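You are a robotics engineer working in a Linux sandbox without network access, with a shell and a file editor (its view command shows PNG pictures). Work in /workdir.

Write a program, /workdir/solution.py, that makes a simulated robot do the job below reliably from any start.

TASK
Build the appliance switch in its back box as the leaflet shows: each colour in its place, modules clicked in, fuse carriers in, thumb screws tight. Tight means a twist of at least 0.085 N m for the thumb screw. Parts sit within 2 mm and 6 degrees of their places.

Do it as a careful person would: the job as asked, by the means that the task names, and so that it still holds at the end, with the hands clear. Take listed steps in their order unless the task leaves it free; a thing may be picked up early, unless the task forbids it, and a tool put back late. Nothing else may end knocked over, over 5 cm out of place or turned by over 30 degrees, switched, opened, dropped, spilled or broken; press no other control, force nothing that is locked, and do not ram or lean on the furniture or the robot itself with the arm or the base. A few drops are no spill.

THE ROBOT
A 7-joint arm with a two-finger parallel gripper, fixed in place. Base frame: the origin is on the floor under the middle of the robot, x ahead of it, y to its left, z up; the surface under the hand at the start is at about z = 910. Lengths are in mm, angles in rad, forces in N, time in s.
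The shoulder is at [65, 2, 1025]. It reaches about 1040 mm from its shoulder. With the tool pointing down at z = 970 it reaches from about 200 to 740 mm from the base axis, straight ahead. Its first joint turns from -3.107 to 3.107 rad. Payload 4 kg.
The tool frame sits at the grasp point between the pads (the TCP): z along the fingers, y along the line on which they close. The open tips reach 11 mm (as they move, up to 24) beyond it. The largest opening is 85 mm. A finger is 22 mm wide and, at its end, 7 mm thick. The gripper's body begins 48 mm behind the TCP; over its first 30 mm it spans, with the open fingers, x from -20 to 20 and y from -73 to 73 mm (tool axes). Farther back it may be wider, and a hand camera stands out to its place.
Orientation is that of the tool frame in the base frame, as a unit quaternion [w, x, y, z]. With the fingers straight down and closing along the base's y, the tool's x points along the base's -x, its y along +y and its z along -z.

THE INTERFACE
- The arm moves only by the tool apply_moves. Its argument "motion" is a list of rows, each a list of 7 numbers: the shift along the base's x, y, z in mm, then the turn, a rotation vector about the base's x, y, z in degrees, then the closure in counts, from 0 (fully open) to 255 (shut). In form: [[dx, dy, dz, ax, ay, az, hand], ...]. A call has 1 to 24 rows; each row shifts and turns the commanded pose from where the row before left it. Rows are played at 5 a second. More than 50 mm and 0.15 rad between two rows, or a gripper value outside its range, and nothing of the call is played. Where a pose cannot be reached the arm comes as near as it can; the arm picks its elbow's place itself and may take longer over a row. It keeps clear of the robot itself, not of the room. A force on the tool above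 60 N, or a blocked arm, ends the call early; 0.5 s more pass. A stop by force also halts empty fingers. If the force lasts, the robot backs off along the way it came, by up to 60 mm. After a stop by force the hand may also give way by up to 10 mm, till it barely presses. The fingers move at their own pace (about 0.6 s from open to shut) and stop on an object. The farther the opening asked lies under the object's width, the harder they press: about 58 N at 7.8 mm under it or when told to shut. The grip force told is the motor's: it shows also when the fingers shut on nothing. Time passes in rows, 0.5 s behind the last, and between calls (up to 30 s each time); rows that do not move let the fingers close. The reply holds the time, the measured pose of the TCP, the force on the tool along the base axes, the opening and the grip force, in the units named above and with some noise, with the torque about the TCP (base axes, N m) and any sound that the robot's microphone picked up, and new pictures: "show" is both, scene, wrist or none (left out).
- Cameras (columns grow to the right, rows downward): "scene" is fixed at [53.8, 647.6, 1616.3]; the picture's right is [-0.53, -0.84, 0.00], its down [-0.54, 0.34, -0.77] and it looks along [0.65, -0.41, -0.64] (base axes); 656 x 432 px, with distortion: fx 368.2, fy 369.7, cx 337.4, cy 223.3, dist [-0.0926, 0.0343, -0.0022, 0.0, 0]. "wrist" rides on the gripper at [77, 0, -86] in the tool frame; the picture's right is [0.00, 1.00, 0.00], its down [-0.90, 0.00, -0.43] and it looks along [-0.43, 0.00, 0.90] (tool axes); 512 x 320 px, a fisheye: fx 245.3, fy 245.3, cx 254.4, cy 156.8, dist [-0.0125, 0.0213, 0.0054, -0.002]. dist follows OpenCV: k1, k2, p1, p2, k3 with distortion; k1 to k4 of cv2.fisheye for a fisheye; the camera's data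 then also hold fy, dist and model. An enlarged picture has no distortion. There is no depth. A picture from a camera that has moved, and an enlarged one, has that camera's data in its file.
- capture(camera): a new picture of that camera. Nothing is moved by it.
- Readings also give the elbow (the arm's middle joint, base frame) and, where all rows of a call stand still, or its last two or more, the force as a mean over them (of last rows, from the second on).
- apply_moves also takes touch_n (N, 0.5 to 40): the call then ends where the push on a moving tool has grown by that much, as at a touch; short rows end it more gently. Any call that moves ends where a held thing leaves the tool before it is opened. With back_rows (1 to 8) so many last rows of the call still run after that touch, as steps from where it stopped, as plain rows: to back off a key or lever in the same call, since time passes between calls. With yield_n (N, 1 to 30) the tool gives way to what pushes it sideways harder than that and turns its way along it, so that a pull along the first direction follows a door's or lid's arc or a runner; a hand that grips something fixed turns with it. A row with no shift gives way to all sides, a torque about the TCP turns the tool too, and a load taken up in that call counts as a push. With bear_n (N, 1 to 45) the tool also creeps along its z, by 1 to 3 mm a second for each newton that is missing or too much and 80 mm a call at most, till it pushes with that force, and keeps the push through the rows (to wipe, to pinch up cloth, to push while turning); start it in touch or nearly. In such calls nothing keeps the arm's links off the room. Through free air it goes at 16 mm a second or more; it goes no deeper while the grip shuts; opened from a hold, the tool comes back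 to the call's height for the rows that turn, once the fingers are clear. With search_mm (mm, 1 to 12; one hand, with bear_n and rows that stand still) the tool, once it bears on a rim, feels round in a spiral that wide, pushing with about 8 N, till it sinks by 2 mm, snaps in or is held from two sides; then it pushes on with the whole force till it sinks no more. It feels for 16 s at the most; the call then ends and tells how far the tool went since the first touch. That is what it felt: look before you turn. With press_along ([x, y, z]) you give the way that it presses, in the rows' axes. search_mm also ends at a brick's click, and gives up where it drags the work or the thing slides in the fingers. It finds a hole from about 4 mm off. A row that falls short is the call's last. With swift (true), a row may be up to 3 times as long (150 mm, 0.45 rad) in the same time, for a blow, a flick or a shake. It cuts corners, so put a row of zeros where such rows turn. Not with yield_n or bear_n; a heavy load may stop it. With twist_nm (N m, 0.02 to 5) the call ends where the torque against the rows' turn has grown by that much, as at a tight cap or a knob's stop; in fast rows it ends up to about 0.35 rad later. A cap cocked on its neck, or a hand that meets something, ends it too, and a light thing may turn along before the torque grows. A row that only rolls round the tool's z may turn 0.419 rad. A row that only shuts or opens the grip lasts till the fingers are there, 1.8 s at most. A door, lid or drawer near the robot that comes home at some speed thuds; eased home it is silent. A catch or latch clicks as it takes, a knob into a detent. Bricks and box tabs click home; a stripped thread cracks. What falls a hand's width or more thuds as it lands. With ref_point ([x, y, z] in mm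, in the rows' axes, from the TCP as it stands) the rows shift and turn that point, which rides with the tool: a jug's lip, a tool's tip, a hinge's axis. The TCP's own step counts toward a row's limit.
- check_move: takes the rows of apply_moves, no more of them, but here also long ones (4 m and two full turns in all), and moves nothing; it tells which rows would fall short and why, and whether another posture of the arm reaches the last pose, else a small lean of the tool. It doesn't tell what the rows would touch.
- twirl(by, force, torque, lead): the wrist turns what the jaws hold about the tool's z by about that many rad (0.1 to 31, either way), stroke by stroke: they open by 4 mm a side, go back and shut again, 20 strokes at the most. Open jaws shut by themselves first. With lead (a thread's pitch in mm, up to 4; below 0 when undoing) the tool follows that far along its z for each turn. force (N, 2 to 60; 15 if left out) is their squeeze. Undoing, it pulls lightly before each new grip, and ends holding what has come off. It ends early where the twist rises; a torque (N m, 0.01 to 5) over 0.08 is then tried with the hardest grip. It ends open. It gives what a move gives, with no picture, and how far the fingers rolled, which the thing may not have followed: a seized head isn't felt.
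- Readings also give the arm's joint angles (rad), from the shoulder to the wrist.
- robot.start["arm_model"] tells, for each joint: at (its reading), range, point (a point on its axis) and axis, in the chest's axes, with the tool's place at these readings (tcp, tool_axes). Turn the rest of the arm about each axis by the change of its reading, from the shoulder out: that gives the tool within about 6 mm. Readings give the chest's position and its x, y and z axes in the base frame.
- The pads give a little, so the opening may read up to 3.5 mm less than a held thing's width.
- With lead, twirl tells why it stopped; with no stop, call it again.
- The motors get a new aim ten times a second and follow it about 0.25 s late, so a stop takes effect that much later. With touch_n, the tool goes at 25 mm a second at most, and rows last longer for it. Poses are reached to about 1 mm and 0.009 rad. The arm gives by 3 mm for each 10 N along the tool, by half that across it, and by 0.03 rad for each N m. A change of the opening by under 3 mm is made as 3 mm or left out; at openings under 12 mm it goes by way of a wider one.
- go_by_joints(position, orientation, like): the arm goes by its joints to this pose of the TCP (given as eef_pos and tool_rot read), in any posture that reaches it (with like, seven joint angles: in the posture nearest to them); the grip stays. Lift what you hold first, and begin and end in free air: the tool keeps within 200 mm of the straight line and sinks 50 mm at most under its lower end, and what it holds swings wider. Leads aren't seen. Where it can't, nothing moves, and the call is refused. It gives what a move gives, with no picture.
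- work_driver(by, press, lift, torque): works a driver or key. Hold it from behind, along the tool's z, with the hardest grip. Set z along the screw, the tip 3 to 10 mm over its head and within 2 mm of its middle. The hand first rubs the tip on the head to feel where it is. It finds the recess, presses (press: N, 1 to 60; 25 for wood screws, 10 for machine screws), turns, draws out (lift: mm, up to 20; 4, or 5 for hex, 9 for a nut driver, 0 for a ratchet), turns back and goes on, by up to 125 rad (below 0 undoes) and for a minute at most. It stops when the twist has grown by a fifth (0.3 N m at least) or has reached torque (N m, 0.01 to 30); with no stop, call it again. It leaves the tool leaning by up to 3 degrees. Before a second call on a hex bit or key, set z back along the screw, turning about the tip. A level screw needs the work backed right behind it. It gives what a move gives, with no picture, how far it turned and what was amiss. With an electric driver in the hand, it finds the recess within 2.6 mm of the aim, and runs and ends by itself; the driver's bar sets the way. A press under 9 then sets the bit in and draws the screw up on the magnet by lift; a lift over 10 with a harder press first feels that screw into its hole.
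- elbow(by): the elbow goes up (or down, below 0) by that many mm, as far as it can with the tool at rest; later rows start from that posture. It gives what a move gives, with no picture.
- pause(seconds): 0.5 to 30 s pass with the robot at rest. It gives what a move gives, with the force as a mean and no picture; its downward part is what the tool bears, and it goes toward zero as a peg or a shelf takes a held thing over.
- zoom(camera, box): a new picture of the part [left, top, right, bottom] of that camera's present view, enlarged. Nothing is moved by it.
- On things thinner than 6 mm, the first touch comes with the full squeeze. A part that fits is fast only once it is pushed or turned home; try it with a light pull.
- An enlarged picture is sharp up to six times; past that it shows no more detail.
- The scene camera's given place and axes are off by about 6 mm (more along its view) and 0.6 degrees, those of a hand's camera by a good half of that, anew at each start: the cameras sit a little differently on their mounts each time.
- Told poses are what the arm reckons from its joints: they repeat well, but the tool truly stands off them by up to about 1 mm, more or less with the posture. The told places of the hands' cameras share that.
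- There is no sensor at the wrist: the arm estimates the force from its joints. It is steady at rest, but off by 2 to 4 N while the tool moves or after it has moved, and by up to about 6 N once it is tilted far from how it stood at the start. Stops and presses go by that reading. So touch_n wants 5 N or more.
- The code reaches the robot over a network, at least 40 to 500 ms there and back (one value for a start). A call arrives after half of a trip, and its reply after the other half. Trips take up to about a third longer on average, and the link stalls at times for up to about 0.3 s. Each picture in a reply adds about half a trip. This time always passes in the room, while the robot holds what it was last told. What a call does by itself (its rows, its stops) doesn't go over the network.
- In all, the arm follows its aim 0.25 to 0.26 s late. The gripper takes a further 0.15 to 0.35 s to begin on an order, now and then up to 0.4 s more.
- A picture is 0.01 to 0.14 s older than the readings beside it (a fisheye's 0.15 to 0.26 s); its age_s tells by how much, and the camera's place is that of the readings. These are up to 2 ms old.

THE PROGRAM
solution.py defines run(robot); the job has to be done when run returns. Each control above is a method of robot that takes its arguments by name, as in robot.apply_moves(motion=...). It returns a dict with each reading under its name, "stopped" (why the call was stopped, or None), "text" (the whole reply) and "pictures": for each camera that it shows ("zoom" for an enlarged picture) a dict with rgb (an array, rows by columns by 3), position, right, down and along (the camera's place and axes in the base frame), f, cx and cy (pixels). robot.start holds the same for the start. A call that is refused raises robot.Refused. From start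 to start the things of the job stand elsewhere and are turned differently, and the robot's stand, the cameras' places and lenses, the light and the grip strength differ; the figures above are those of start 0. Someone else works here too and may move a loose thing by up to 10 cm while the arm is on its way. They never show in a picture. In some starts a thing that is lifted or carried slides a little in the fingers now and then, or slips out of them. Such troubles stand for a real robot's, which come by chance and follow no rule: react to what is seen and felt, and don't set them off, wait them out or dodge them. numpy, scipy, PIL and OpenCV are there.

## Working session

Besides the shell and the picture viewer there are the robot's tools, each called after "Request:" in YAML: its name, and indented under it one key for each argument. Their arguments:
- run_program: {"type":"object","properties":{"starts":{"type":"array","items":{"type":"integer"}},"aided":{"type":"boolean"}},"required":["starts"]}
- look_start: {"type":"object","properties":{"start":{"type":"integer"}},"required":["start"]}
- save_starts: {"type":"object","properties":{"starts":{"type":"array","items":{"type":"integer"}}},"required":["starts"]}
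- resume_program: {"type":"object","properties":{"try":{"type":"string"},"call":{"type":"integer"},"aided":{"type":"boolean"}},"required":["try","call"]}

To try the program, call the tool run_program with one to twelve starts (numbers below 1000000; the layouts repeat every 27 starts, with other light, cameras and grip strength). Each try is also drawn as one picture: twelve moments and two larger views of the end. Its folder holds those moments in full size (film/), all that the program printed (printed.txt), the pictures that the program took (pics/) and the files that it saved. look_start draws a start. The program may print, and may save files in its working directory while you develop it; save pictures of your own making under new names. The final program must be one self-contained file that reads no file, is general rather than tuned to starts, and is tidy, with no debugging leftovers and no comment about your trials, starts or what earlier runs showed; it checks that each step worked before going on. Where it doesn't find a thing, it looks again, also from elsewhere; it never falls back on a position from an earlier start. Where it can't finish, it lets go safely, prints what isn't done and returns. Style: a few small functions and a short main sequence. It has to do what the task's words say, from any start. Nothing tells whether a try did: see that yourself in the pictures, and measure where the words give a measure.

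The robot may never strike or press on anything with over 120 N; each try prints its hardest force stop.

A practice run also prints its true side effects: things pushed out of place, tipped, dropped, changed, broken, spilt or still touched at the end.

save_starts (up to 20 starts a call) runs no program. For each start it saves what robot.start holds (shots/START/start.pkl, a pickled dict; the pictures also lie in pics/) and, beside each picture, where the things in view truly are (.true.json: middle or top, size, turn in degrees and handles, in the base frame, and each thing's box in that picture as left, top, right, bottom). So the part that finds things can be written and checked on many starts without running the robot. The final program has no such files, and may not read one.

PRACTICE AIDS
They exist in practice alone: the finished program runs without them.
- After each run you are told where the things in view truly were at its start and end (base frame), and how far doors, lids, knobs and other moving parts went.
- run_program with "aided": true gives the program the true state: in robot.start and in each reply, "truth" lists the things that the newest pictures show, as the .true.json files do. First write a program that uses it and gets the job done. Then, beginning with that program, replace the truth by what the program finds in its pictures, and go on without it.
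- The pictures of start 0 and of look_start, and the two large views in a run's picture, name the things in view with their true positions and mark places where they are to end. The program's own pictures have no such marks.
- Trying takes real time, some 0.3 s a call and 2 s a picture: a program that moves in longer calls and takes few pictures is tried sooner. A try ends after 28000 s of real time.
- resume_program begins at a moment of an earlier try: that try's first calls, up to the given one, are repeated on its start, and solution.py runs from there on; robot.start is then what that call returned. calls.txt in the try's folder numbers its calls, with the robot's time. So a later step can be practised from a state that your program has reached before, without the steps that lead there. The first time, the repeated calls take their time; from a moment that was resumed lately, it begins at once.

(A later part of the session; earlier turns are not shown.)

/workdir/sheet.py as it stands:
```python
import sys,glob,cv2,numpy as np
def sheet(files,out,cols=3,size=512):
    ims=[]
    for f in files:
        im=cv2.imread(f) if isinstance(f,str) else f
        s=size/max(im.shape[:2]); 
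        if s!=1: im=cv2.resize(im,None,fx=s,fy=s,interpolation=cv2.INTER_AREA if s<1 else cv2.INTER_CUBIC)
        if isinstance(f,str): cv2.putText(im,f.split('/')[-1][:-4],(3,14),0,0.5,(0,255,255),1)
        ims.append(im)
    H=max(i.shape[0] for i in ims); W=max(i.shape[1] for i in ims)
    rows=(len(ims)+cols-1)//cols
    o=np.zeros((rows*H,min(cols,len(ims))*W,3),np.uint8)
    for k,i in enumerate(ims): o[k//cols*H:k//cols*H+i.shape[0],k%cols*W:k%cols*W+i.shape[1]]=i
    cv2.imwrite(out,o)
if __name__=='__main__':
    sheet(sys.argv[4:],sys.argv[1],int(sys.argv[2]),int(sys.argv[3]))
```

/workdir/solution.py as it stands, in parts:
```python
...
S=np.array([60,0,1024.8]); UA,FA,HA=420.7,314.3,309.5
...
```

View /workdir/v/a.png

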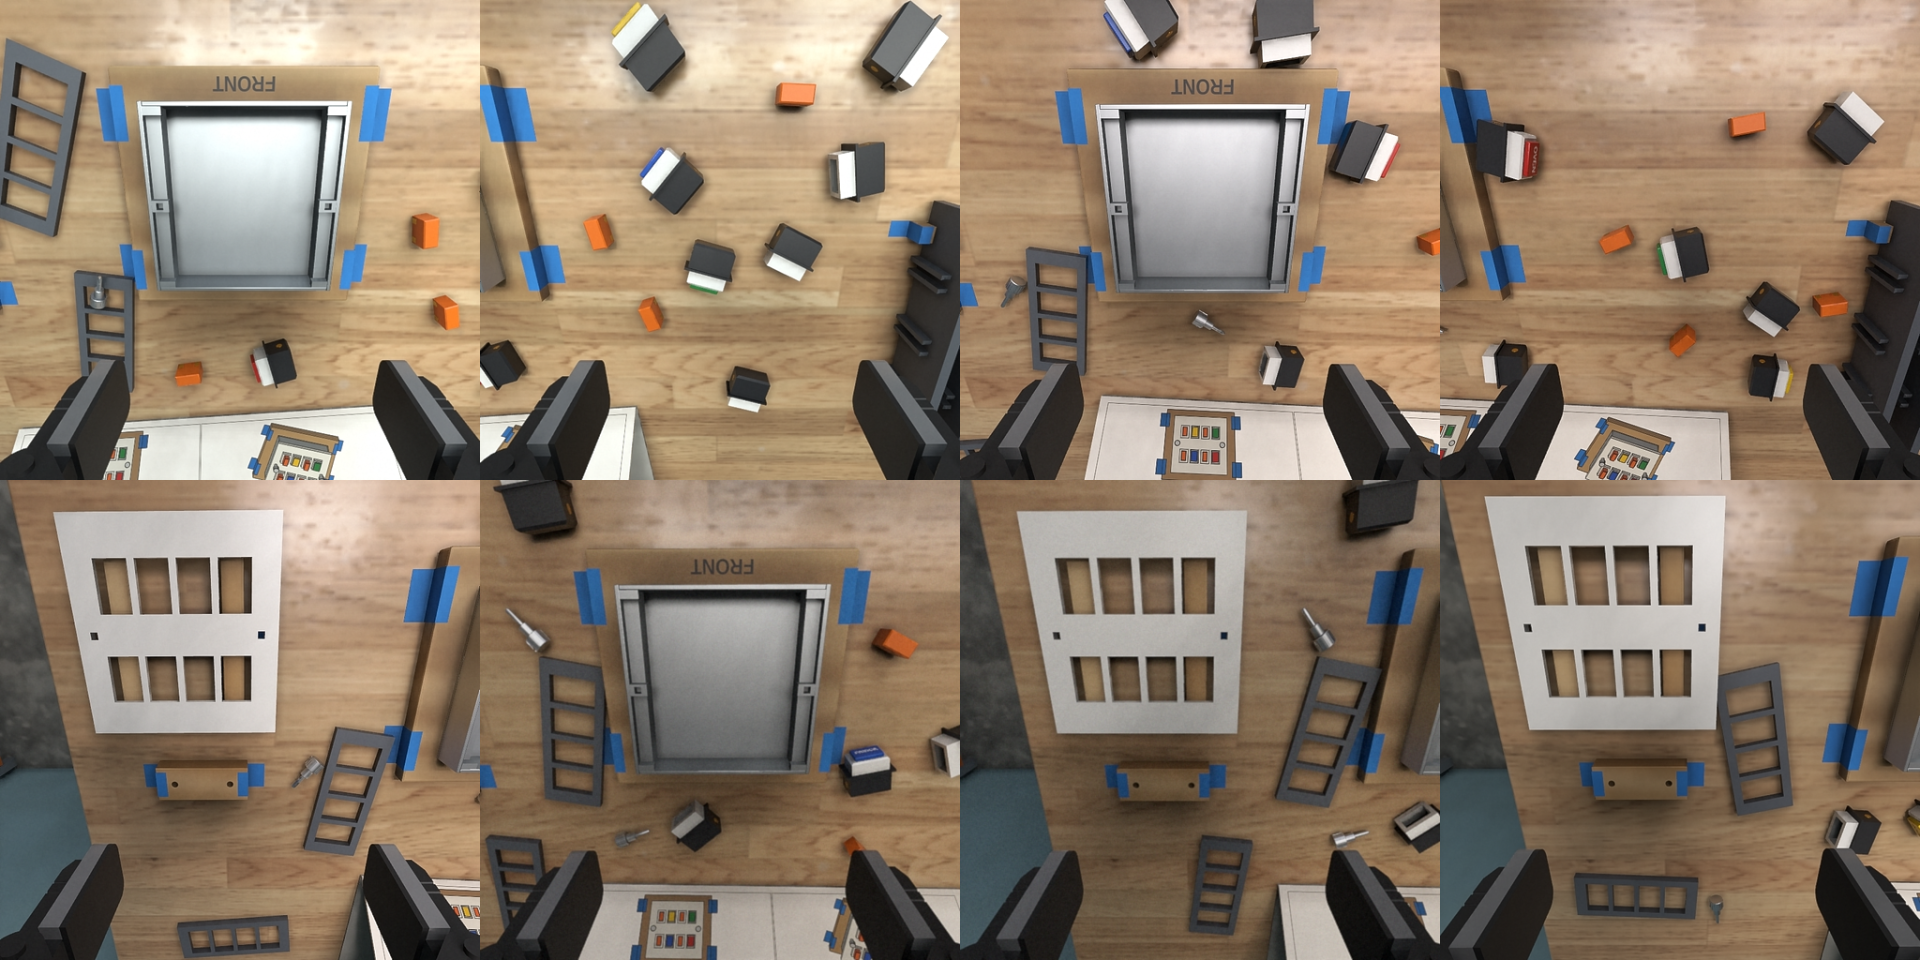

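```bash
cd /workdir; mkdir -p src; cat > src/a_geom.py <<'EOF'
"""Builds the appliance switch in its back box, guided by the wrist camera.

Lengths are in mm. A pose is a 4 x 4 matrix. The bench frame lies on the work top under the
middle of the back box, with x to the right and y to the back as seen from the FRONT label.
"""
import itertools
from dataclasses import dataclass, field

import cv2
import numpy as np
from numpy.linalg import inv, norm
from scipy.spatial.transform import Rotation

X, Y, Z = np.eye(3)


class Trouble(Exception):
    """A step did not work as planned."""


# ---------------------------------------------------------------- poses

def pose(rotation, position=(0, 0, 0)):
    T = np.eye(4)
    T[:3, :3], T[:3, 3] = rotation, position
    return T


def shift(*by):
    return pose(np.eye(3), np.ravel(by))


def turn(axis, degrees=1.0):
    return pose(cv2.Rodrigues(np.radians(np.asarray(axis, float) * degrees))[0])


def twist(x):
    """The pose of a shift x[:3] and a rotation vector x[3:] in degrees."""
    return shift(x[:3]) @ turn(x[3:])


def untwist(T):
    return np.r_[T[:3, 3], Rotation.from_matrix(T[:3, :3]).as_rotvec(degrees=True)]


def carry(T, points):
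    return np.asarray(points, float) @ T[:3, :3].T + T[:3, 3]


def aimed(position, z, y):
    return pose(np.array([np.cross(y, z), y, z]).T, position)


def heading(v):
    return np.degrees(np.arctan2(v[1], v[0]))


def raised(T, by):
    return shift(0, 0, by) @ T


EOF
cat > src/b_arm0.py <<'EOF'
# ---------------------------------------------------------------- the arm

SHOULDER, UPPER_ARM, FOREARM, HAND = np.array([60, 0, 1025.]), 420.7, 314.3, 309.5
JOINT_LOW = np.array([-2.2, -0.6, -1, 0.25, -2.0, 0.35, -2.85])
JOINT_HIGH = np.array([2.2, 1.6, 1, 2.42, 2.0, 1.99, 2.85])
CAMERA = aimed([77, 0, -86], [-0.4311, 0, 0.9023], [-0.9023, 0, -0.4311])


def joints_for(T):
    """Joint angles with the elbow upright, for one tool pose or a stack of them."""
    d = T[..., :3, 3] - HAND * T[..., :3, 2] - SHOULDER
    bend = np.arccos(np.clip(((d * d).sum(-1) - UPPER_ARM ** 2 - FOREARM ** 2) / (2 * UPPER_ARM * FOREARM), -1, 1))
    pan = np.arctan2(d[..., 1], d[..., 0])
    lean = np.arctan2(np.hypot(d[..., 0], d[..., 1]), d[..., 2]) - np.arctan2(
        FOREARM * np.sin(bend), UPPER_ARM + FOREARM * np.cos(bend))
    forearm = Rotation.from_euler("ZY", np.stack([pan, lean + bend], -1)).as_matrix()
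    M = np.swapaxes(forearm, -1, -2) @ (T[..., :3, :3] * [-1, -1, 1])
    return np.stack([pan, lean, 0 * pan, bend, -np.arctan2(M[..., 1, 2], M[..., 0, 2]),
                     np.arccos(np.clip(M[..., 2, 2], -1, 1)), -np.arctan2(M[..., 2, 1], -M[..., 2, 0])], -1)


def pose_for(q):
    q = np.degrees(q)
    return (shift(SHOULDER) @ turn(Z, q[0]) @ turn(Y, q[1]) @ shift(UPPER_ARM * Z) @ turn(Y, q[3])
            @ shift(FOREARM * Z) @ turn(Z, -q[4]) @ turn(Y, q[5]) @ turn(Z, 180 - q[6]) @ shift(HAND * Z))


def leeway(T):
    """How far (rad) the arm stays inside its working range at these tool poses."""
    q = joints_for(T)
    return np.minimum(q - JOINT_LOW, JOINT_HIGH - q).min(-1)


def tip_reach(opening):
    """How far the finger tips stand beyond the TCP."""
    return np.sqrt(57.15 ** 2 - (opening / 2 - 4.9) ** 2) - 32


class Arm:
    def __init__(self, robot):
        self.robot = robot
        self.read(robot.start)
        self.asked = self.opening

    def read(self, reply):
        self.reply, self.opening = reply, reply["opening"]
        self.T = pose(Rotation.from_quat(np.roll(reply["tool_rot"], -1)).as_matrix(), reply["eef_pos"])
        return reply

    def play(self, poses, **options):
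        """Goes through the poses, one a row."""
        rows, last = [], self.T
        for T in poses:
            rows.append([*(T[:3, 3] - last[:3, 3]), *untwist(T @ inv(last))[3:], round(255 - 3 * self.asked)])
            last = T
        for i in range(0, len(rows), 24):
            self.read(self.robot.apply_moves(motion=np.clip(rows[i:i + 24], -255, 255).tolist(), **options))
            if self.reply["stopped"]:
                break
        return self.reply

    def go(self, goal, step=40, **options):
        return self.play(line(self.T, goal, step), **options)

    def grip(self, opening):
        self.asked = min(max(opening, 0), 85)
        self.play([self.T])
        return self.opening

    def swing(self, goal):
        self.read(self.robot.go_by_joints(
            position=goal[:3, 3].tolist(), like=joints_for(goal).tolist(),
            orientation=np.roll(Rotation.from_matrix(goal[:3, :3]).as_quat(), 1).tolist()))

    def travel(self, goal):
        a, b = joints_for(self.T), joints_for(goal)
        for n in range(1, 200):
            P = [pose_for(a + (b - a) * k / n) for k in range(n + 1)]
            d = np.array([untwist(inv(A) @ B) for A, B in zip(P, P[1:])])
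            if norm(d[:, :3], axis=1).max() < 48 and norm(d[:, 3:], axis=1).max() < 8.3:
                return self.play(P[1:])


def line(start, goal, step=40):
    d = untwist(inv(start) @ goal)
    n = int(max(norm(d[:3]) / step, norm(d[3:]) / 8)) + 1
    return [start @ twist(d * k / n) for k in range(1, n + 1)]


EOF
cat > src/z_exp.py <<'EOF'
LOG=open('log.txt','w')
def L(*a): print(*a,file=LOG,flush=True)
np.set_printoptions(precision=2,suppress=True,linewidth=200)
def extra(r):
    known=('t:','eef_pos','tool_rot','wrist_force','moment','opening','grip_force','joint','elbow','chest','mean force')
    return ' | '.join(l for l in r['text'].split('\n') if not l.startswith(known))
def st(a,name,goal=None):
    r=a.reply
    L(name,'t',r['t'],r['eef_pos'],'F',r['wrist_force'],r.get('mean force',''),'op',r['opening'],r['grip_force'],'' if goal is None else untwist(inv(goal)@a.T),r['stopped'] or '',extra(r))
def zoom(a,P,half=60):
    v=carry(inv(a.T@CAMERA),P); r=np.hypot(v[0],v[1]); u=np.array([254.4,156.8])+245.3*np.arctan2(r,v[2])*v[:2]/max(r,1e-9)
    u=np.clip(u,half,[512-half,320-half]).astype(int)
    return a.robot.zoom(camera='wrist',box=[int(u[0]-half),int(u[1]-half),int(u[0]+half),int(u[1]+half)])
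def tr(r,name): return [(t['centre'],t['yaw'],t['tilt']) for t in r['truth'] if name in t['name']]
def run(robot):
    a=Arm(robot); B=shift(478.5,100.5,910)@turn(Z,-90)
    G=aimed([420,170,1060],-Z,-Y); a.swing(G); st(a,'swing',G)
    for k in range(2): a.play([a.T]); st(a,'zero',G)
    for k in range(3): a.go(shift(.4,0,0)@a.T); st(a,'x+.4',G)
    for k in range(3): a.go(G); st(a,'fix',G)
    # table touch at several openings
    for w in (0,33,61):
        a.asked=w; G=aimed([370,200,910+tip_reach(w)+8],-Z,-Y); a.go(raised(G,20)); a.go(G); a.play([a.T]*2); st(a,'above',G)
        a.go(raised(G,-14),step=1,touch_n=5); st(a,'touch %d tip %.1f'%(w,tip_reach(w)))
        if w==0:
            a.read(robot.pause(seconds=.5)); st(a,'pause')
            for k in range(2): a.go(raised(a.T,-3)); st(a,'push3')
            a.play([a.T]*2); st(a,'zero')
            a.play([a.T]*5,bear_n=30); st(a,'bear30')
            a.play([a.T]*2); st(a,'zero')
        a.go(raised(G,40))
    # frame
    F=shift(455.3,-43.6,910)@turn(Z,7); g=aimed([0,0,1.5+tip_reach(61)],-Z,X)
    if leeway(F@g)<leeway(F@turn(Z,180)@g): F=F@turn(Z,180)
    a.go(raised(a.T,40)); a.asked=72; a.travel(raised(F@g,80)); st(a,'over frame',raised(F@g,80))
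    a.go(raised(F@g,10)); a.go(F@g); st(a,'down',F@g); a.grip(0); st(a,'grip',F@g)
    g=inv(F)@a.T
    a.go(raised(a.T,80)); r=zoom(a,a.T[:3,3],150); L(tr(r,'frame'))
    D=B@shift(0,-31,40.3)
    if leeway(D@g)<leeway(D@turn(Z,180)@g): D=D@turn(Z,180)
    a.travel(raised(D@g,35)); st(a,'over box',raised(D@g,35)); a.go(raised(D@g,13)); a.go(raised(D@g,13)); st(a,'over box',raised(D@g,13))
    r=zoom(a,D[:3,3],150); L(tr(r,'frame'))
    a.play([a.T]*8,bear_n=10,search_mm=3); st(a,'search',D@g)
    a.grip(70); st(a,'open'); a.go(raised(a.T,70)); r=zoom(a,D[:3,3],120); L(tr(r,'frame'))
    # yellow module
    M=shift(406.7,346.8,921.8)@turn(Z,-31)@turn(Y,-84); L('axis',M[:3,2])
    best=None
    for s in (1,-1):
        z=-np.array([np.sin(np.radians(45)),0,np.cos(np.radians(45))]); g=aimed(np.array([0,0,0.])+z*(3-tip_reach(42)),z,s*Y); L(s,leeway(M@g),joints_for(M@g))
        if best is None or leeway(M@g)>leeway(M@best): best=g
    g=best; a.asked=54; a.travel(raised(M@g@shift(0,0,-50),50)); a.go(M@g@shift(0,0,-50)); zoom(a,M[:3,3],70)
    a.go(M@g); st(a,'down',M@g); a.grip(0); st(a,'grip',M@g); g=inv(M)@a.T; a.go(raised(a.T,60)); r=zoom(a,carry(a.T@inv(g),[0,0,0]),80); L(tr(r,'yellow'))
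    U=max((shift(407,345,932)@turn(Z,y) for y in range(0,360,10)),key=lambda U:min(leeway(U@g),leeway(U@aimed([0,0,26],-Z,g[:3,1].round()))))
    L(untwist(U),leeway(U@g)); a.travel(raised(U@g,40)); a.go(raised(U@g,6)); a.go(raised(U@g,-4),step=2,touch_n=5); st(a,'set',U@g)
    a.grip(54); a.go(a.T@shift(0,0,-50)); r=zoom(a,U[:3,3],70); L(tr(r,'yellow'))
    g=aimed([0,0,3+tip_reach(32)],-Z,g[:3,1].round()); a.asked=46; a.travel(raised(U@g,50)); zoom(a,U[:3,3],70); a.go(raised(U@g,15)); a.go(U@g); st(a,'down',U@g); a.grip(0); st(a,'grip',U@g)
    g=inv(U)@a.T; a.go(raised(a.T,90)); r=zoom(a,carry(a.T@inv(g),[0,0,0]),80); L(tr(r,'yellow'))
    D=B@shift(14,-31,48.3)
    if leeway(D@g)<leeway(D@turn(Z,180)@g): D=D@turn(Z,180)
    a.travel(raised(D@g,60)); a.go(raised(D@g,28)); a.go(raised(D@g,28)); st(a,'over',raised(D@g,28)); r=zoom(a,carry(D,[0,0,10]),120); L(tr(r,'yellow'))
    a.go(raised(D@g,-3),step=2,touch_n=6); st(a,'touch',D@g)
    for f in (10,20,30,40):
        a.play([a.T]*6,bear_n=f); st(a,'bear%d'%f,D@g)
    a.go(raised(D@g,0)); st(a,'relax',D@g)
    a.go(raised(a.T,2)); st(a,'pull',D@g)
    a.grip(42); a.go(raised(a.T,60)); r=zoom(a,D[:3,3],100); L(tr(r,'yellow'),tr(r,'frame'))
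    L(a.reply['text']); a.read(robot.elbow(by=100)); L(a.reply['text'])
EOF
cat src/a_geom.py src/b_arm0.py src/z_exp.py > solution.py; python3 -c "
from solution import *
q=np.array([.3,.5,0,1.2,.4,1.3,-1]); print(joints_for(pose_for(q)))
import pickle,kin
k=kin.Kin(pickle.load(open('shots/0/start.pkl','rb'))); print(k.fk(q)[:2],pose_for(q), CAMERA)"
```

```text
[ 0.3  0.5  0.   1.2  0.4  1.3 -1. ]
(array([ 629.1 ,   55.92, 1070.22]), array([[ 0.76, -0.6 ,  0.25],
       [-0.52, -0.8 , -0.31],
       [ 0.39,  0.11, -0.91]])) [[   0.76   -0.59    0.26  629.39]
 [  -0.52   -0.8    -0.31   54.57]
 [   0.39    0.11   -0.91 1070.65]
 [   0.      0.      0.      1.  ]] [[  0.    -0.9   -0.43  77.  ]
 [  1.     0.     0.     0.  ]
 [  0.    -0.43   0.9  -86.  ]
 [  0.     0.     0.     1.  ]]
```

Request:
run_program:
  starts: [0]
  aided: true

```text
start 0: the program ran to its end; ended at 121 s after 80 calls; force stops 0; side effects: none; picture: runs/007_start0/film.png
truly, at the start (base frame, mm): grid frame middle [455.0, -44.0, 914.0], turned 7.0 degrees; grid frame middle [606.0, 0.0, 914.0], turned -119.0 degrees; fuse carrier middle [507.0, 324.0, 922.0], turned -101.0 degrees; fuse carrier middle [562.0, 427.0, 922.0], turned -71.0 degrees; fuse carrier middle [498.0, 414.0, 922.0], turned 50.0 degrees; fuse carrier middle [604.0, 470.0, 922.0], turned 12.0 degrees; face plate middle [443.0, -185.0, 936.0], turned -90.0 degrees; red switch module middle [395.0, 443.0, 923.0], turned -43.0 degrees; fuse module middle [360.0, 71.0, 923.0], turned -37.0 degrees; blue switch module middle [596.0, 355.0, 923.0], turned 116.0 degrees; fuse module middle [564.0, 233.0, 923.0], turned -36.0 degrees; green switch module middle [464.0, 480.0, 923.0],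 turned 85.0 degrees; fuse module middle [588.0, 121.0, 923.0], turned -173.0 degrees; yellow switch module middle [407.0, 345.0, 923.0], turned -31.0 degrees; fuse module middle [442.0, 240.0, 923.0], turned 148.0 degrees; thumb screw middle [490.0, -75.0, 917.0], turned -83.0 degrees
truly, at the end (base frame, mm): grid frame middle [448.0, 100.0, 956.0], turned -90.0 degrees; grid frame middle [606.0, 0.0, 914.0], turned -119.0 degrees; fuse carrier middle [507.0, 324.0, 922.0], turned -101.0 degrees; fuse carrier middle [562.0, 427.0, 922.0], turned -71.0 degrees; fuse carrier middle [498.0, 414.0, 922.0], turned 50.0 degrees; fuse carrier middle [604.0, 470.0, 922.0], turned 12.0 degrees; face plate middle [443.0, -185.0, 936.0], turned -90.0 degrees; red switch module middle [395.0, 443.0, 923.0], turned -43.0 degrees; fuse module middle [360.0, 71.0, 923.0], turned -37.0 degrees; blue switch module middle [596.0, 355.0, 923.0], turned 116.0 degrees; fuse module middle [564.0, 233.0, 923.0], turned -36.0 degrees; green switch module middle [464.0, 480.0, 923.0], turned 85.0 degrees; fuse module middle [588.0, 121.0, 923.0], turned -173.0 degrees; yellow switch module middle [448.0, 86.0, 958.0], turned -90.0 degrees; fuse module middle [442.0, 240.0, 923.0], turned 148.0 degrees; thumb screw middle [490.0, -75.0, 917.0], turned -84.0 degrees
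```

```bash
cd /workdir; d=$(ls -d runs/*|tail -1); cut -c1-330 $d/log.txt; python3 sheet.py v/a.png 4 450 $d/pics/*zoom.png
```

```text
swing t 9.6 [419.8, 169.6, 1060.2] F [-0.3, 1.3, 0.9]  op 85.1 0.0 [-0.2   0.4  -0.2  -0.11  0.11 -0.11]  
zero t 10.4 [419.7, 169.6, 1060.3] F [-0.1, 1.2, 0.7] [-0.26, 1.21, 0.86] op 85.1 0.1 [-0.3   0.4  -0.3  -0.11  0.11 -0.11]  
zero t 11.1 [419.7, 169.6, 1060.3] F [-0.3, 1.2, 1.0] [-0.26, 1.19, 0.86] op 85.1 0.0 [-0.3   0.4  -0.3  -0.11  0.11 -0.11]  
x+.4 t 11.9 [420.4, 170.6, 1060.2] F [-0.2, 0.5, 0.6]  op 85.1 0.1 [ 0.4  -0.6  -0.2  -0.11  0.11 -0.11]  
x+.4 t 12.6 [421.1, 170.0, 1060.5] F [-0.2, 0.8, 0.3]  op 85.1 0.0 [ 1.1   0.   -0.5  -0.11  0.11 -0.11]  
x+.4 t 13.4 [421.1, 170.1, 1060.4] F [-0.1, 0.9, 0.5]  op 85.1 0.1 [ 1.1  -0.1  -0.4  -0.11  0.11 -0.11]  
fix t 14.2 [420.3, 170.7, 1059.2] F [0.1, 0.5, 0.5]  op 85.1 0.0 [ 0.3  -0.7   0.8  -0.11  0.11 -0.11]  
fix t 14.9 [419.6, 169.6, 1060.5] F [0.2, 0.7, 0.0]  op 85.1 0.0 [-0.4   0.4  -0.5   0.23 -0.34  0.34]  
fix t 15.7 [419.9, 169.6, 1060.2] F [0.1, 1.1, 0.8]  op 85.1 0.0 [-0.1   0.4  -0.2  -0.11  0.11 -0.11]  
above t 19.1 [370.7, 199.6, 943.7] F [1.1, 0.3, 1.4] [1.14, 0.3, 1.49] op 0.0 46.1 [ 0.7   0.4  -0.76  0.   -0.34  0.  ]  
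touch 0 tip 24.9 t 22.1 [371.2, 199.6, 933.8] F [1.1, 0.0, 1.8]  op 0.0 46.0  stopped in row 12: the force on the tool changed by as much as was asked; the commanded pose now lies on the row's line, as far along as the tool got stopped in row 12: the force on the tool changed by as much as was asked; the commanded pose now lies 
pause t 23.1 [371.3, 199.6, 933.8] F [0.9, 0.1, 1.1] [1.0, 0.07, 1.56] op 0.0 46.2   
push3 t 23.9 [371.2, 199.6, 933.7] F [-0.7, -1.0, 7.8]  op 0.0 46.8   
push3 t 24.7 [371.2, 199.6, 933.7] F [-2.0, -1.9, 14.1]  op 0.0 46.1   
zero t 25.6 [371.2, 199.6, 933.7] F [-2.1, -2.0, 14.2] [-2.07, -1.79, 14.26] op 0.0 46.3   
bear30 t 27.2 [371.1, 199.6, 933.7] F [-5.1, -3.9, 29.3] [-4.92, -3.81, 28.15] op 0.0 46.5   
zero t 28.1 [371.1, 199.6, 933.7] F [-4.7, -3.8, 29.4] [-5.14, -3.92, 29.38] op 0.0 46.7   
above t 32.1 [369.9, 199.8, 941.8] F [0.4, 0.3, 2.7] [0.17, 0.23, 2.66] op 32.9 0.0 [-0.1   0.2   0.16  0.23  0.11  0.  ]  
touch 33 tip 24.0 t 35.0 [370.5, 200.0, 933.4] F [0.6, 0.2, 3.1]  op 32.9 0.1  stopped in row 12: the force on the tool changed by as much as was asked; the commanded pose now lies on the row's line, as far along as the tool got stopped in row 12: the force on the tool changed by as much as was asked; the commanded pose now lies
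above t 38.9 [369.1, 199.9, 937.7] F [1.1, 0.3, 0.4] [1.02, 0.04, 0.32] op 60.7 0.1 [-0.9   0.1  -0.6  -0.11  0.    0.  ]  
touch 61 tip 19.1 t 41.9 [370.5, 200.0, 928.8] F [-0.1, 0.1, 1.8]  op 60.7 0.0  stopped in row 12: the force on the tool changed by as much as was asked; the commanded pose now lies on the row's line, as far along as the tool got stopped in row 12: the force on the tool changed by as much as was asked; the commanded pose now lie
over frame t 46.8 [455.2, -43.7, 1009.7] F [-0.6, 0.5, 0.4]  op 72.0 0.1 [-0.09 -0.11  0.9  -0.41  0.06 -0.29]  
down t 48.5 [455.3, -44.4, 930.6] F [-0.6, 0.0, 0.7]  op 72.0 0.1 [-0.79 -0.1  -0.    0.25 -0.07 -0.13]  
grip t 50.4 [455.4, -44.0, 931.0] F [-0.5, 0.6, 0.1] [-0.65, 0.41, 0.36] op 60.7 57.1 [-0.41  0.05 -0.4  -0.01  0.16  0.03]  
[([456.0, -44.0, 994.0], 7.0, 0), ([606.0, 0.0, 914.0], -119.0, 0)]
over box t 54.5 [446.2, 100.2, 1005.8] F [1.2, -0.9, -0.2]  op 60.7 57.2 [-0.89  0.25  0.5  -0.1  -0.16 -0.37]  
over box t 56.1 [447.5, 100.0, 985.4] F [0.3, -0.3, 0.4]  op 60.7 57.7 [ 0.41  0.45 -1.1   0.35 -0.05 -0.03]  
[([447.0, 100.0, 968.0], -90.0, 0), ([606.0, 0.0, 914.0], -119.0, 0)]
search t 74.0 [447.4, 100.3, 971.7] F [-1.3, -1.9, 8.6] [0.71, -0.08, 6.76] op 60.7 58.3 [ 0.31  0.15 -0.4   0.58 -0.05 -0.14]  the tool went since the first touch: [-0.1, -0.2, -1.1]
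open t 75.5 [447.2, 100.3, 971.7] F [1.0, 0.7, -0.5] [0.86, 0.74, -0.44] op 70.4 0.0   
[([447.0, 100.0, 956.0], -90.0, 0), ([606.0, 0.0, 914.0], -119.0, 0)]
axis [-0.85  0.51  0.1 ]
1 0.7804677802156403 [1.21 0.6  0.   1.64 0.74 1.17 0.99]
-1 0.7029136495875945 [ 1.21  0.6   0.    1.64  0.74  1.17 -2.15]
down t 83.0 [396.4, 352.7, 937.3] F [-0.9, -0.6, 1.0]  op 54.5 0.1 [-0.53 -0.25  0.32 -0.17 -0.02 -0.04]  
grip t 84.7 [396.4, 352.6, 937.3] F [-0.6, -0.4, 0.9] [-0.59, -0.49, 1.01] op 42.1 58.0 [-0.57 -0.33  0.35 -0.18  0.01 -0.07]  
[([408.0, 345.0, 983.0], -33.0, 84)]
[407. 345. 932.   0.   0. 160.] 0.6261173004662746
set t 93.4 [394.0, 350.2, 944.9] F [0.3, -0.1, 1.5]  op 42.1 57.6 [-0.2  -0.11  0.46  0.23  0.23  0.18] stopped in row 6: the force on the tool changed by as much as was asked; the commanded pose now lies on the row's line, as far along as the tool got stopped in row 6: the force on the tool changed by as much as was asked; the 
[([406.0, 346.0, 930.0], 160.0, 0)]
down t 99.2 [406.9, 344.8, 959.5] F [1.0, 1.0, 1.5]  op 46.5 0.0 [-0.03  0.22 -0.44  0.13  0.09 -0.3 ]  
grip t 100.8 [407.1, 344.6, 959.5] F [1.5, 1.5, 1.3] [1.47, 1.64, 1.39] op 32.0 57.9 [ 0.23  0.34 -0.44  0.25  0.07 -0.3 ]  
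[([405.0, 345.0, 1020.0], 160.0, 1)]
over t 107.0 [447.9, 86.6, 1013.5] F [0.8, 0.9, 0.3]  op 32.0 57.8 [-0.13  0.06  0.3  -0.   -0.15 -0.18]  
[([448.0, 86.0, 984.0], -89.0, 1)]
touch t 109.5 [448.5, 86.4, 1001.8] F [1.2, -0.2, 1.4]  op 32.0 57.6 [ -0.31   0.59 -16.    -0.    -0.15  -0.18] stopped in row 9: the force on the tool changed by as much as was asked; the commanded pose now lies on the row's line, as far along as the tool got stopped in row 9: the force on the tool changed by as much as was as
bear10 t 111.2 [448.2, 86.8, 997.2] F [1.2, -0.9, 4.2] [0.32, -0.82, 6.26] op 32.0 57.8 [  0.08   0.31 -11.4   -0.08  -0.24  -0.18]  
bear20 t 113.0 [448.3, 86.5, 993.2] F [-3.3, -0.9, 19.4] [-2.63, -0.99, 16.49] op 32.0 57.6 [-0.22  0.43 -7.4  -0.08 -0.24 -0.1 ]  
bear30 t 114.7 [448.2, 86.4, 987.6] F [-4.1, -2.9, 30.6] [-3.37, -2.32, 25.45] op 32.0 57.7 [-0.33  0.35 -1.8  -0.25 -0.07 -0.02]  heard: snap
bear40 t 116.5 [448.1, 86.2, 987.2] F [-7.4, -3.9, 40.6] [-7.13, -3.75, 38.76] op 32.0 58.0 [-0.53  0.25 -1.4  -0.65 -0.16 -0.1 ]  
relax t 117.2 [448.2, 86.2, 987.1] F [-7.2, -3.3, 42.5]  op 32.0 57.8 [-0.53  0.35 -1.3  -0.16 -0.32 -0.1 ]  
pull t 118.0 [448.3, 86.2, 987.0] F [-6.8, -3.3, 38.9]  op 32.0 57.9 [-0.53  0.45 -1.2  -0.16 -0.32 -0.1 ]  
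[([448.0, 86.0, 958.0], -90.0, 0)] [([448.0, 100.0, 956.0], -90.0, 0), ([606.0, 0.0, 914.0], -119.0, 0)]
t: 120.3
eef_pos: [447.3, 86.9, 1028.5]
tool_rot: [-0.007, 0.708, 0.706, -0.003]
wrist_force: [-0.2, 0.4, 0.3]
moment: [-0.08, 0.04, -0.1]
opening: 42.3
grip_force: 0.0
joint angles: [-0.063, 0.265, -0.354, 1.627, 0.086, 1.278, 1.262]
elbow: [166.9, -13.0, 1430.9]
joints allow a turn about the tool's z of: [4.538, -2.793]
chest position: [-0.0, 0.0, 1024.8]
chest axes: [[1.0, 0.0, 0.0], [0.0, 1.0, 0.0], [0.0, 0.0, 1.0]]
t: 121.3
eef_pos: [447.3, 87.1, 1028.1]
tool_rot: [-0.007, 0.708, 0.706, -0.004]
wrist_force: [-0.3, 0.3, 0.5]
moment: [-0.03, 0.02, -0.1]
opening: 42.3
grip_force: 0.0
joint angles: [-0.061, 0.267, -0.354, 1.627, 0.087, 1.279, 1.262]
elbow: [167.9, -12.0, 1430.9]
out of reach, approached as far as the arm can: row 1
chest position: [-0.0, 0.0, 1024.8]
chest axes: [[1.0, 0.0, 0.0], [0.0, 1.0, 0.0], [0.0, 0.0, 1.0]]
```

View /workdir/v/a.png

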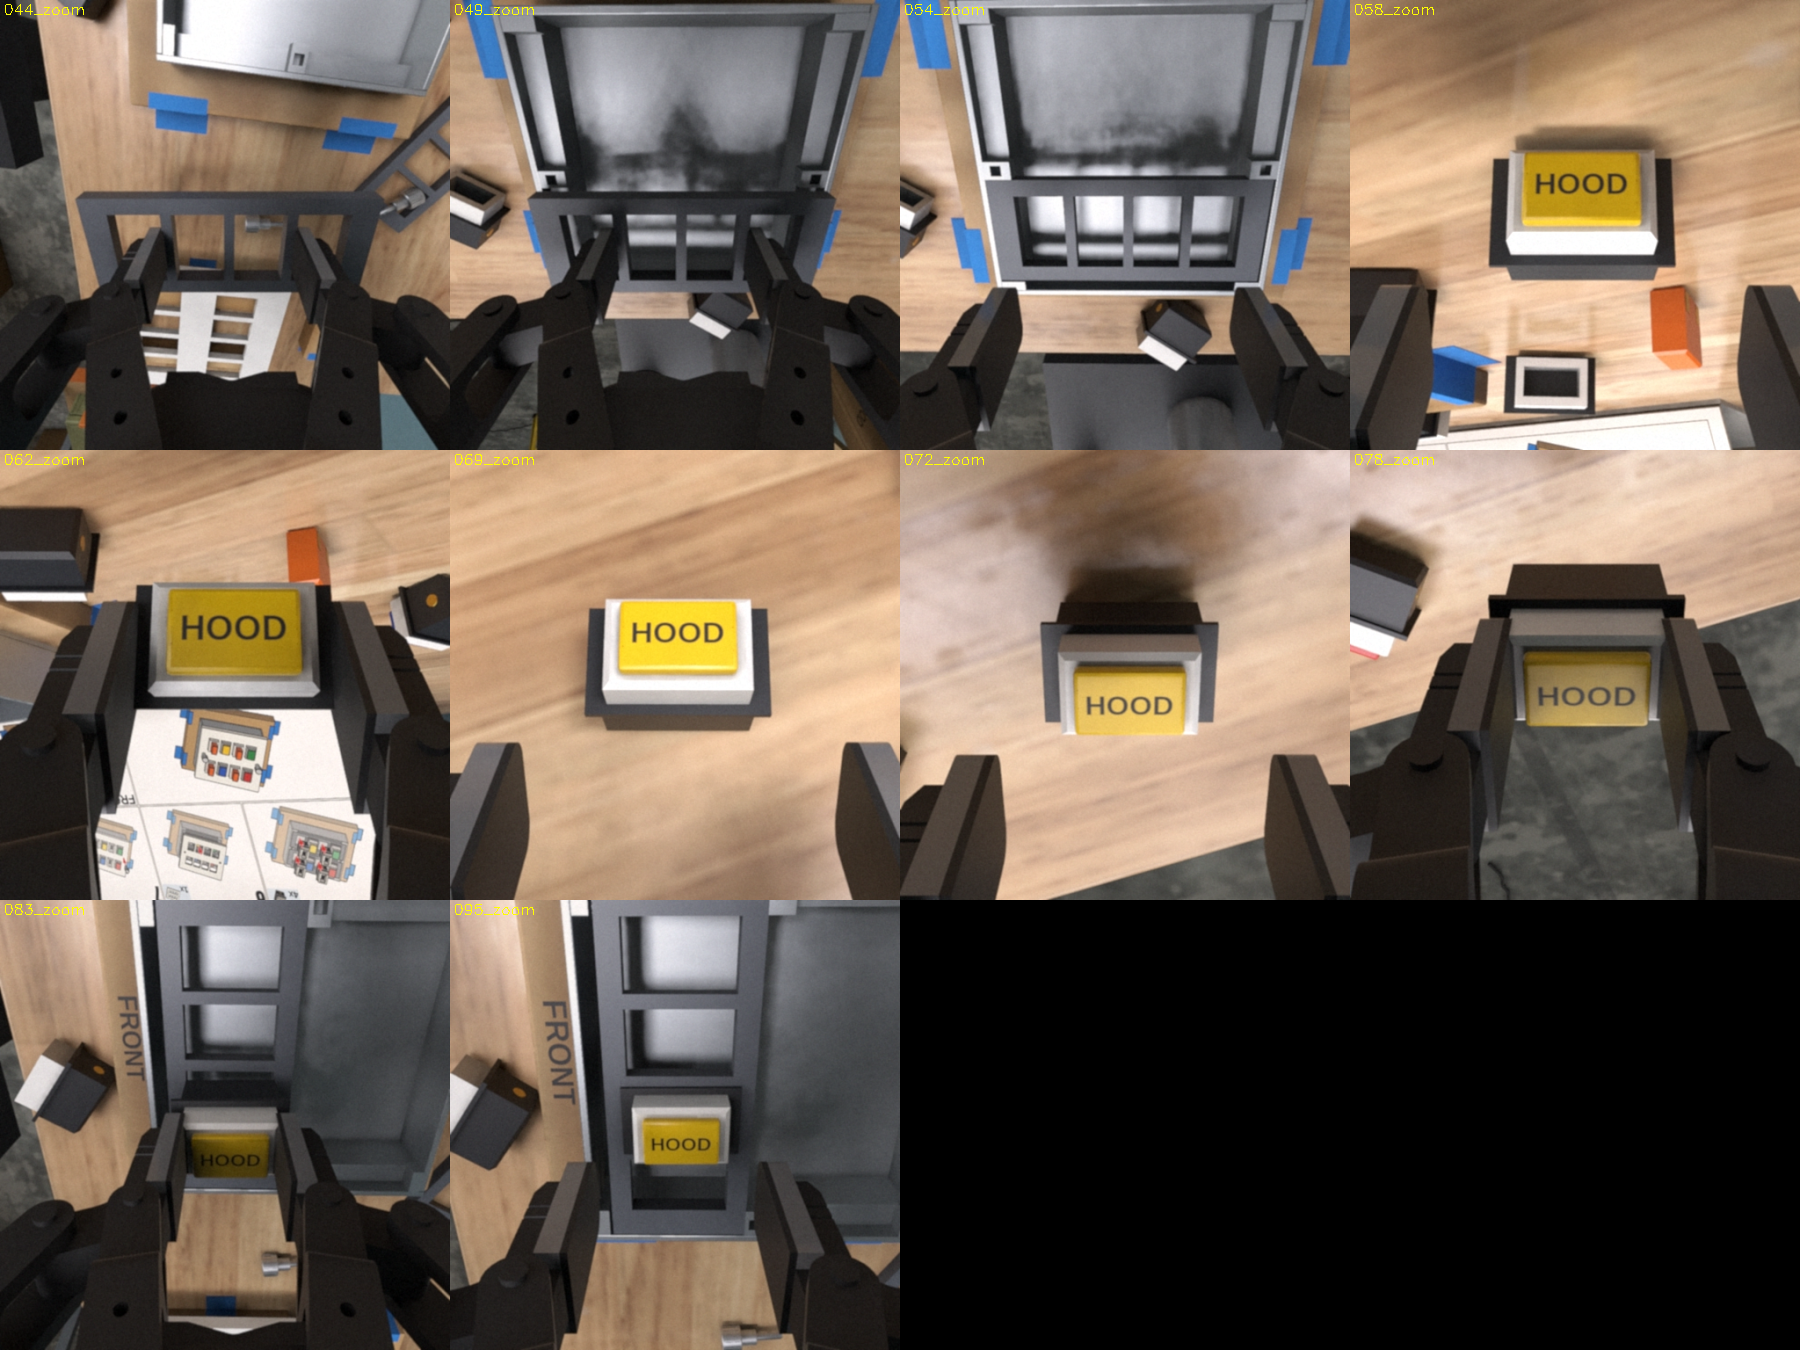

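```bash
cd /workdir
sed -i 's/return np.sqrt(57.15 \*\* 2 - (opening \/ 2 - 4.9) \*\* 2) - 32/return min(24.0, np.sqrt(57.15 ** 2 - (opening \/ 2 - 4.9) ** 2) - 32.2)/' src/b_arm0.py
python3 - <<'EOF'
s=open('src/z_exp.py').read()
s=s[:s.index('def run')].replace("r['stopped'] or ''","'STOP' if r['stopped'] else ''").replace("'mean force')","'mean force','stopped in')")
open('src/z_head.py','w').write(s)
EOF
cat > src/z_exp.py <<'EOF'
def run(robot):
    a=Arm(robot); B=shift(478.3,100.3,910)@turn(Z,-90)
    def pickbest(D,g): return D if leeway(D@g)>=leeway(D@turn(Z,180)@g) else D@turn(Z,180)
    def settle(G):
        for k in range(4):
            e=G[:3,3]-a.T[:3,3]
            if norm(e[:2])<.3: break
            a.go(a.T@twist(.7*untwist(inv(a.T)@G)))
    M=shift(446.5,237.2,921.8)@turn(Z,148)@turn(Y,-84); z=-np.array([1,0,1])/2**.5
    g=max((aimed(z*(3-tip_reach(42)),z,s*Y) for s in (1,-1)),key=lambda g:leeway(M@g))
    g=max((aimed(-X*(3-tip_reach(42)),-X,s*Y) for s in (1,-1)),key=lambda g:leeway(M@g))
    a.asked=52; a.travel(raised(M@g,90)); a.go(M@g); a.grip(0); st(a,'grip',M@g); a.go(raised(a.T,40))
    M2=shift(407,345,921.8)@turn(Z,-31)@turn(Y,-84); a.travel(raised(M2@g,40)); a.go(raised(M2@g,-4),step=2,touch_n=5); a.grip(54); a.go(raised(a.T,40)); M=M2
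    g=max((aimed(z*(3-tip_reach(42)),z,s*Y) for s in (1,-1)),key=lambda g:leeway(M@g))
    a.travel(M@g@shift(0,0,-50)); a.go(M@g); a.grip(0); st(a,'grip',M@g); g=inv(M)@a.T; a.go(raised(a.T,60))
    U=shift(407,345,932)@turn(Z,160); a.travel(raised(U@g,40)); a.go(raised(U@g,6)); a.go(raised(U@g,-4),step=2,touch_n=5); a.grip(54); a.go(a.T@shift(0,0,-50))
    g=aimed([0,0,3+tip_reach(32)],-Z,g[:3,1].round()); a.asked=46; a.travel(raised(U@g,50)); r=zoom(a,U[:3,3],70); L(tr(r,'fuse mod')); U=shift(406,345.3,932)@turn(Z,160); a.go(raised(U@g,15)); a.go(U@g); a.grip(0); st(a,'grip',U@g)
    g=inv(U)@a.T; a.go(raised(a.T,90)); D=pickbest(B@shift(42,-31,50),g)
    a.travel(raised(D@g,60)); a.go(raised(D@g,26)); settle(raised(D@g,26)); a.go(raised(D@g,-3),step=2,touch_n=6); st(a,'touch',D@g)
    a.play([a.T]*10,bear_n=35); st(a,'bear',D@g); a.play([a.T]*4,bear_n=2); st(a,'relax',D@g)
    a.grip(42); a.go(raised(a.T,60)); st(a,'up')
    # plate
    P=shift(443,-185,932)@turn(Z,-90); g=aimed([14,-31,4+tip_reach(33.4)],-Z,X)
    if leeway(P@g)<leeway(P@g@turn(Z,180)): g=g@turn(Z,180)
    a.asked=44; a.travel(raised(P@g,70)); zoom(a,P[:3,3],150); a.go(raised(P@g,10)); a.go(P@g); settle(P@g); st(a,'down',P@g); a.grip(0); st(a,'grip',P@g); g=inv(P)@a.T
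    a.go(raised(a.T,70)); st(a,'lifted'); r=zoom(a,carry(a.T@inv(g),[0,0,0]),159); L(tr(r,'plate'))
    D=B@shift(0,0,52); a.travel(raised(D@g,45)); a.go(raised(D@g,20)); settle(raised(D@g,20)); st(a,'over',raised(D@g,20)); r=zoom(a,carry(D,[0,0,20]),159); L(tr(r,'plate'))
    a.go(raised(D@g,0),step=1.5,touch_n=5); st(a,'touch',D@g); r=zoom(a,carry(D,[0,0,20]),159); L(tr(r,'plate'))
    a.grip(42); st(a,'open'); a.go(raised(a.T,70)); r=zoom(a,carry(D,[0,0,10]),130); L(tr(r,'plate'),tr(r,'yellow'),tr(r,'fuse mod'))
    # screw
    u=np.array([np.cos(np.radians(7)),np.sin(np.radians(7)),0]); S=aimed(np.array([490,-75,917])+17.5*u,-u,np.cross(Z,u)); L(S[:3,0])
    up=np.sign(S[2,0]); z=-np.array([up,0,1])/2**.5
    g=max((aimed(np.array([0,0,30])+z*(0-tip_reach(14)),z,s*Y) for s in (1,-1)),key=lambda g:leeway(S@g))
    g=shift(up*1.5,0,0)@g
    a.asked=26; a.travel(raised(S@g@shift(0,0,-50),40)); a.go(S@g@shift(0,0,-50)); r=zoom(a,carry(S,[0,0,18]),50); L(tr(r,'screw')); a.go(S@g@shift(0,0,-8)); a.go(S@g,step=2,touch_n=5); st(a,'down',S@g); a.grip(0); st(a,'grip',S@g); g=inv(S)@a.T
    a.go(raised(a.T,80)); r=zoom(a,carry(a.T@inv(g),[0,0,18]),60); L(tr(r,'screw'))
    H=max((B@shift(60.3,0,60)@turn(Z,y) for y in range(0,360,10)),key=lambda H:leeway(H@g)); L(untwist(H))
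    a.travel(raised(H@g,50)); a.go(raised(H@g,4)); settle(raised(H@g,4)); st(a,'over',raised(H@g,4)); r=zoom(a,carry(H,[0,0,15]),70); L(tr(r,'screw'))
    robot.zoom(camera='scene',box=[400,215,480,275])
EOF
cat src/a_geom.py src/b_arm0.py src/z_head.py src/z_exp.py > solution.py
```

```text
(no output)
```

Request:
resume_program:
  try: "007_start0"
  call: 80
  aided: true

```text
start 0: the program ran to its end; ended at 225 s after 71 calls; force stops 0; side effects: none; picture: runs/008_start0/film.png
truly, at the start (base frame, mm): grid frame middle [455.0, -44.0, 914.0], turned 7.0 degrees; grid frame middle [606.0, 0.0, 914.0], turned -119.0 degrees; fuse carrier middle [507.0, 324.0, 922.0], turned -101.0 degrees; fuse carrier middle [562.0, 427.0, 922.0], turned -71.0 degrees; fuse carrier middle [498.0, 414.0, 922.0], turned 50.0 degrees; fuse carrier middle [604.0, 470.0, 922.0], turned 12.0 degrees; face plate middle [443.0, -185.0, 936.0], turned -90.0 degrees; red switch module middle [395.0, 443.0, 923.0], turned -43.0 degrees; fuse module middle [360.0, 71.0, 923.0], turned -37.0 degrees; blue switch module middle [596.0, 355.0, 923.0], turned 116.0 degrees; fuse module middle [564.0, 233.0, 923.0], turned -36.0 degrees; green switch module middle [464.0, 480.0, 923.0], turned 85.0 degrees; fuse module middle [588.0, 121.0, 923.0], turned -173.0 degrees; yellow switch module middle [407.0, 345.0, 923.0], turned -31.0 degrees; fuse module middle [442.0, 240.0, 923.0], turned 148.0 degrees; thumb screw middle [490.0, -75.0, 917.0], turned -83.0 degrees
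truly, at the end (base frame, mm): grid frame middle [448.0, 100.0, 956.0], turned -90.0 degrees; grid frame middle [606.0, 0.0, 914.0], turned -119.0 degrees; fuse carrier middle [507.0, 324.0, 922.0], turned -101.0 degrees; fuse carrier middle [562.0, 427.0, 922.0], turned -71.0 degrees; fuse carrier middle [498.0, 414.0, 922.0], turned 50.0 degrees; fuse carrier middle [604.0, 470.0, 922.0], turned 12.0 degrees; face plate middle [457.0, -146.0, 938.0], turned -95.0 degrees; red switch module middle [395.0, 443.0, 923.0], turned -43.0 degrees; fuse module middle [360.0, 71.0, 923.0], turned -37.0 degrees; blue switch module middle [596.0, 355.0, 923.0], turned 116.0 degrees; fuse module middle [564.0, 233.0, 923.0], turned -36.0 degrees; green switch module middle [464.0, 480.0, 923.0], turned 85.0 degrees; fuse module middle [588.0, 121.0, 923.0], turned -173.0 degrees; yellow switch module middle [448.0, 86.0, 958.0], turned -90.0 degrees; fuse module middle [448.0, 58.0, 956.0], turned 90.0 degrees; thumb screw middle [490.0, -67.0, 917.0], turned 93.0 degrees
```

```bash
cd /workdir; d=$(ls -d runs/*|tail -1); cut -c1-330 $d/log.txt; tail -1 $d/calls.txt; python3 sheet.py v/a.png 4 450 $d/pics/*zoom.png
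```

```text
grip t 127.8 [444.6, 237.7, 941.3] F [0.4, 0.6, 0.2] [0.37, 0.68, 0.14] op 42.1 57.8 [ 0.17  0.58  0.05  0.01 -0.16 -0.14]  
grip t 146.1 [395.8, 350.8, 936.9] F [-1.1, 0.5, 1.5] [-0.89, 0.45, 1.26] op 42.1 58.0 [ 0.28 -0.8  -0.02 -0.25 -0.01 -0.27]  
[([360.0, 71.0, 923.0], -37.0, 84), ([564.0, 233.0, 923.0], -36.0, 84), ([588.0, 121.0, 923.0], -173.0, 86), ([405.0, 347.0, 928.0], 160.0, 0)]
grip t 162.6 [406.4, 345.1, 959.3] F [0.1, 0.2, 2.8] [0.24, 0.07, 2.66] op 32.0 58.4 [ 0.44  0.05 -0.44 -0.15 -0.21 -0.08]  
touch t 173.7 [447.2, 56.2, 1002.2] F [0.7, -1.9, 2.5]  op 32.0 57.2 [  1.6    0.09 -14.91   0.07  -0.04   0.08] STOP 
bear t 176.3 [448.2, 55.8, 987.1] F [-5.1, -3.8, 34.4] [-3.27, -3.57, 24.46] op 32.0 57.9 [ 2.06 -0.95  0.19  0.4  -0.2   0.16]  heard: snap
relax t 177.6 [448.3, 55.9, 987.1] F [2.1, -2.7, 1.2] [0.52, -2.97, 8.12] op 32.0 57.9 [ 1.96 -1.05  0.19  0.31 -0.12  0.16]  
up t 180.9 [446.8, 57.6, 1046.8] F [0.5, -0.2, -0.4]  op 42.1 0.1   
down t 189.5 [411.8, -198.7, 959.6] F [0.7, 1.5, -0.6]  op 45.3 0.1 [-0.2  -0.3   0.12  0.34  0.11  0.34]  
grip t 190.9 [411.7, -199.1, 959.7] F [1.0, 1.5, -0.4] [0.8, 1.33, -0.17] op 33.1 58.6 [-0.3   0.1   0.02  0.11 -0.11  0.34]  
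lifted t 192.1 [411.6, -199.6, 1030.9] F [1.7, 1.4, 0.3]  op 0.0 44.0  STOP 
[([444.0, -167.0, 940.0], -91.0, 1)]
over t 199.4 [446.7, 86.0, 1010.7] F [0.2, 0.7, -0.1]  op 0.0 44.5 [-0.3   0.2  -1.   -0.   -0.11  0.11]  
[([444.0, -167.0, 939.0], -91.0, 2)]
touch t 201.9 [446.9, 86.3, 1001.9] F [0.1, 0.4, 0.8]  op 0.0 44.1 [ -0.13  -0.12 -12.2   -0.34   0.23  -0.46] STOP 
[([444.0, -167.0, 939.0], -91.0, 2)]
open t 203.4 [446.5, 86.5, 1001.6] F [0.4, 0.0, -0.7] [0.26, 0.21, -0.19] op 42.1 0.1   
[([444.0, -167.0, 939.0], -91.0, 2)] [([448.0, 86.0, 958.0], -90.0, 0)] [([360.0, 71.0, 923.0], -37.0, 84), ([564.0, 233.0, 923.0], -36.0, 84), ([588.0, 121.0, 923.0], -173.0, 86), ([448.0, 58.0, 956.0], 90.0, 0)]
[ 0. -0.  1.]
[([490.0, -75.0, 917.0], -84.0, 89)]
down t 213.1 [456.0, -78.3, 943.1] F [-0.8, 0.3, 2.2]  op 26.0 0.1 [-2.09  0.87 -8.7   0.27 -0.37  0.18] STOP 
grip t 214.3 [454.4, -79.1, 942.1] F [-0.6, -0.9, 2.5] [-0.75, -0.34, 2.45] op 0.0 45.5 [-0.19  0.27 -9.19 -0.11 -0.13  0.22]  
[([490.0, -67.0, 917.0], 93.0, 90)]
[ 478.3   40.   970.    -0.    -0.  -100. ]
over t 224.9 [474.1, 15.0, 1027.1] F [-0.5, 0.2, 0.2]  op 0.0 45.5 [-0.34 -0.06 -0.01 -0.04 -0.17  0.33]  
[([490.0, -67.0, 917.0], 93.0, 90)]
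151 225.1 s zoom
```

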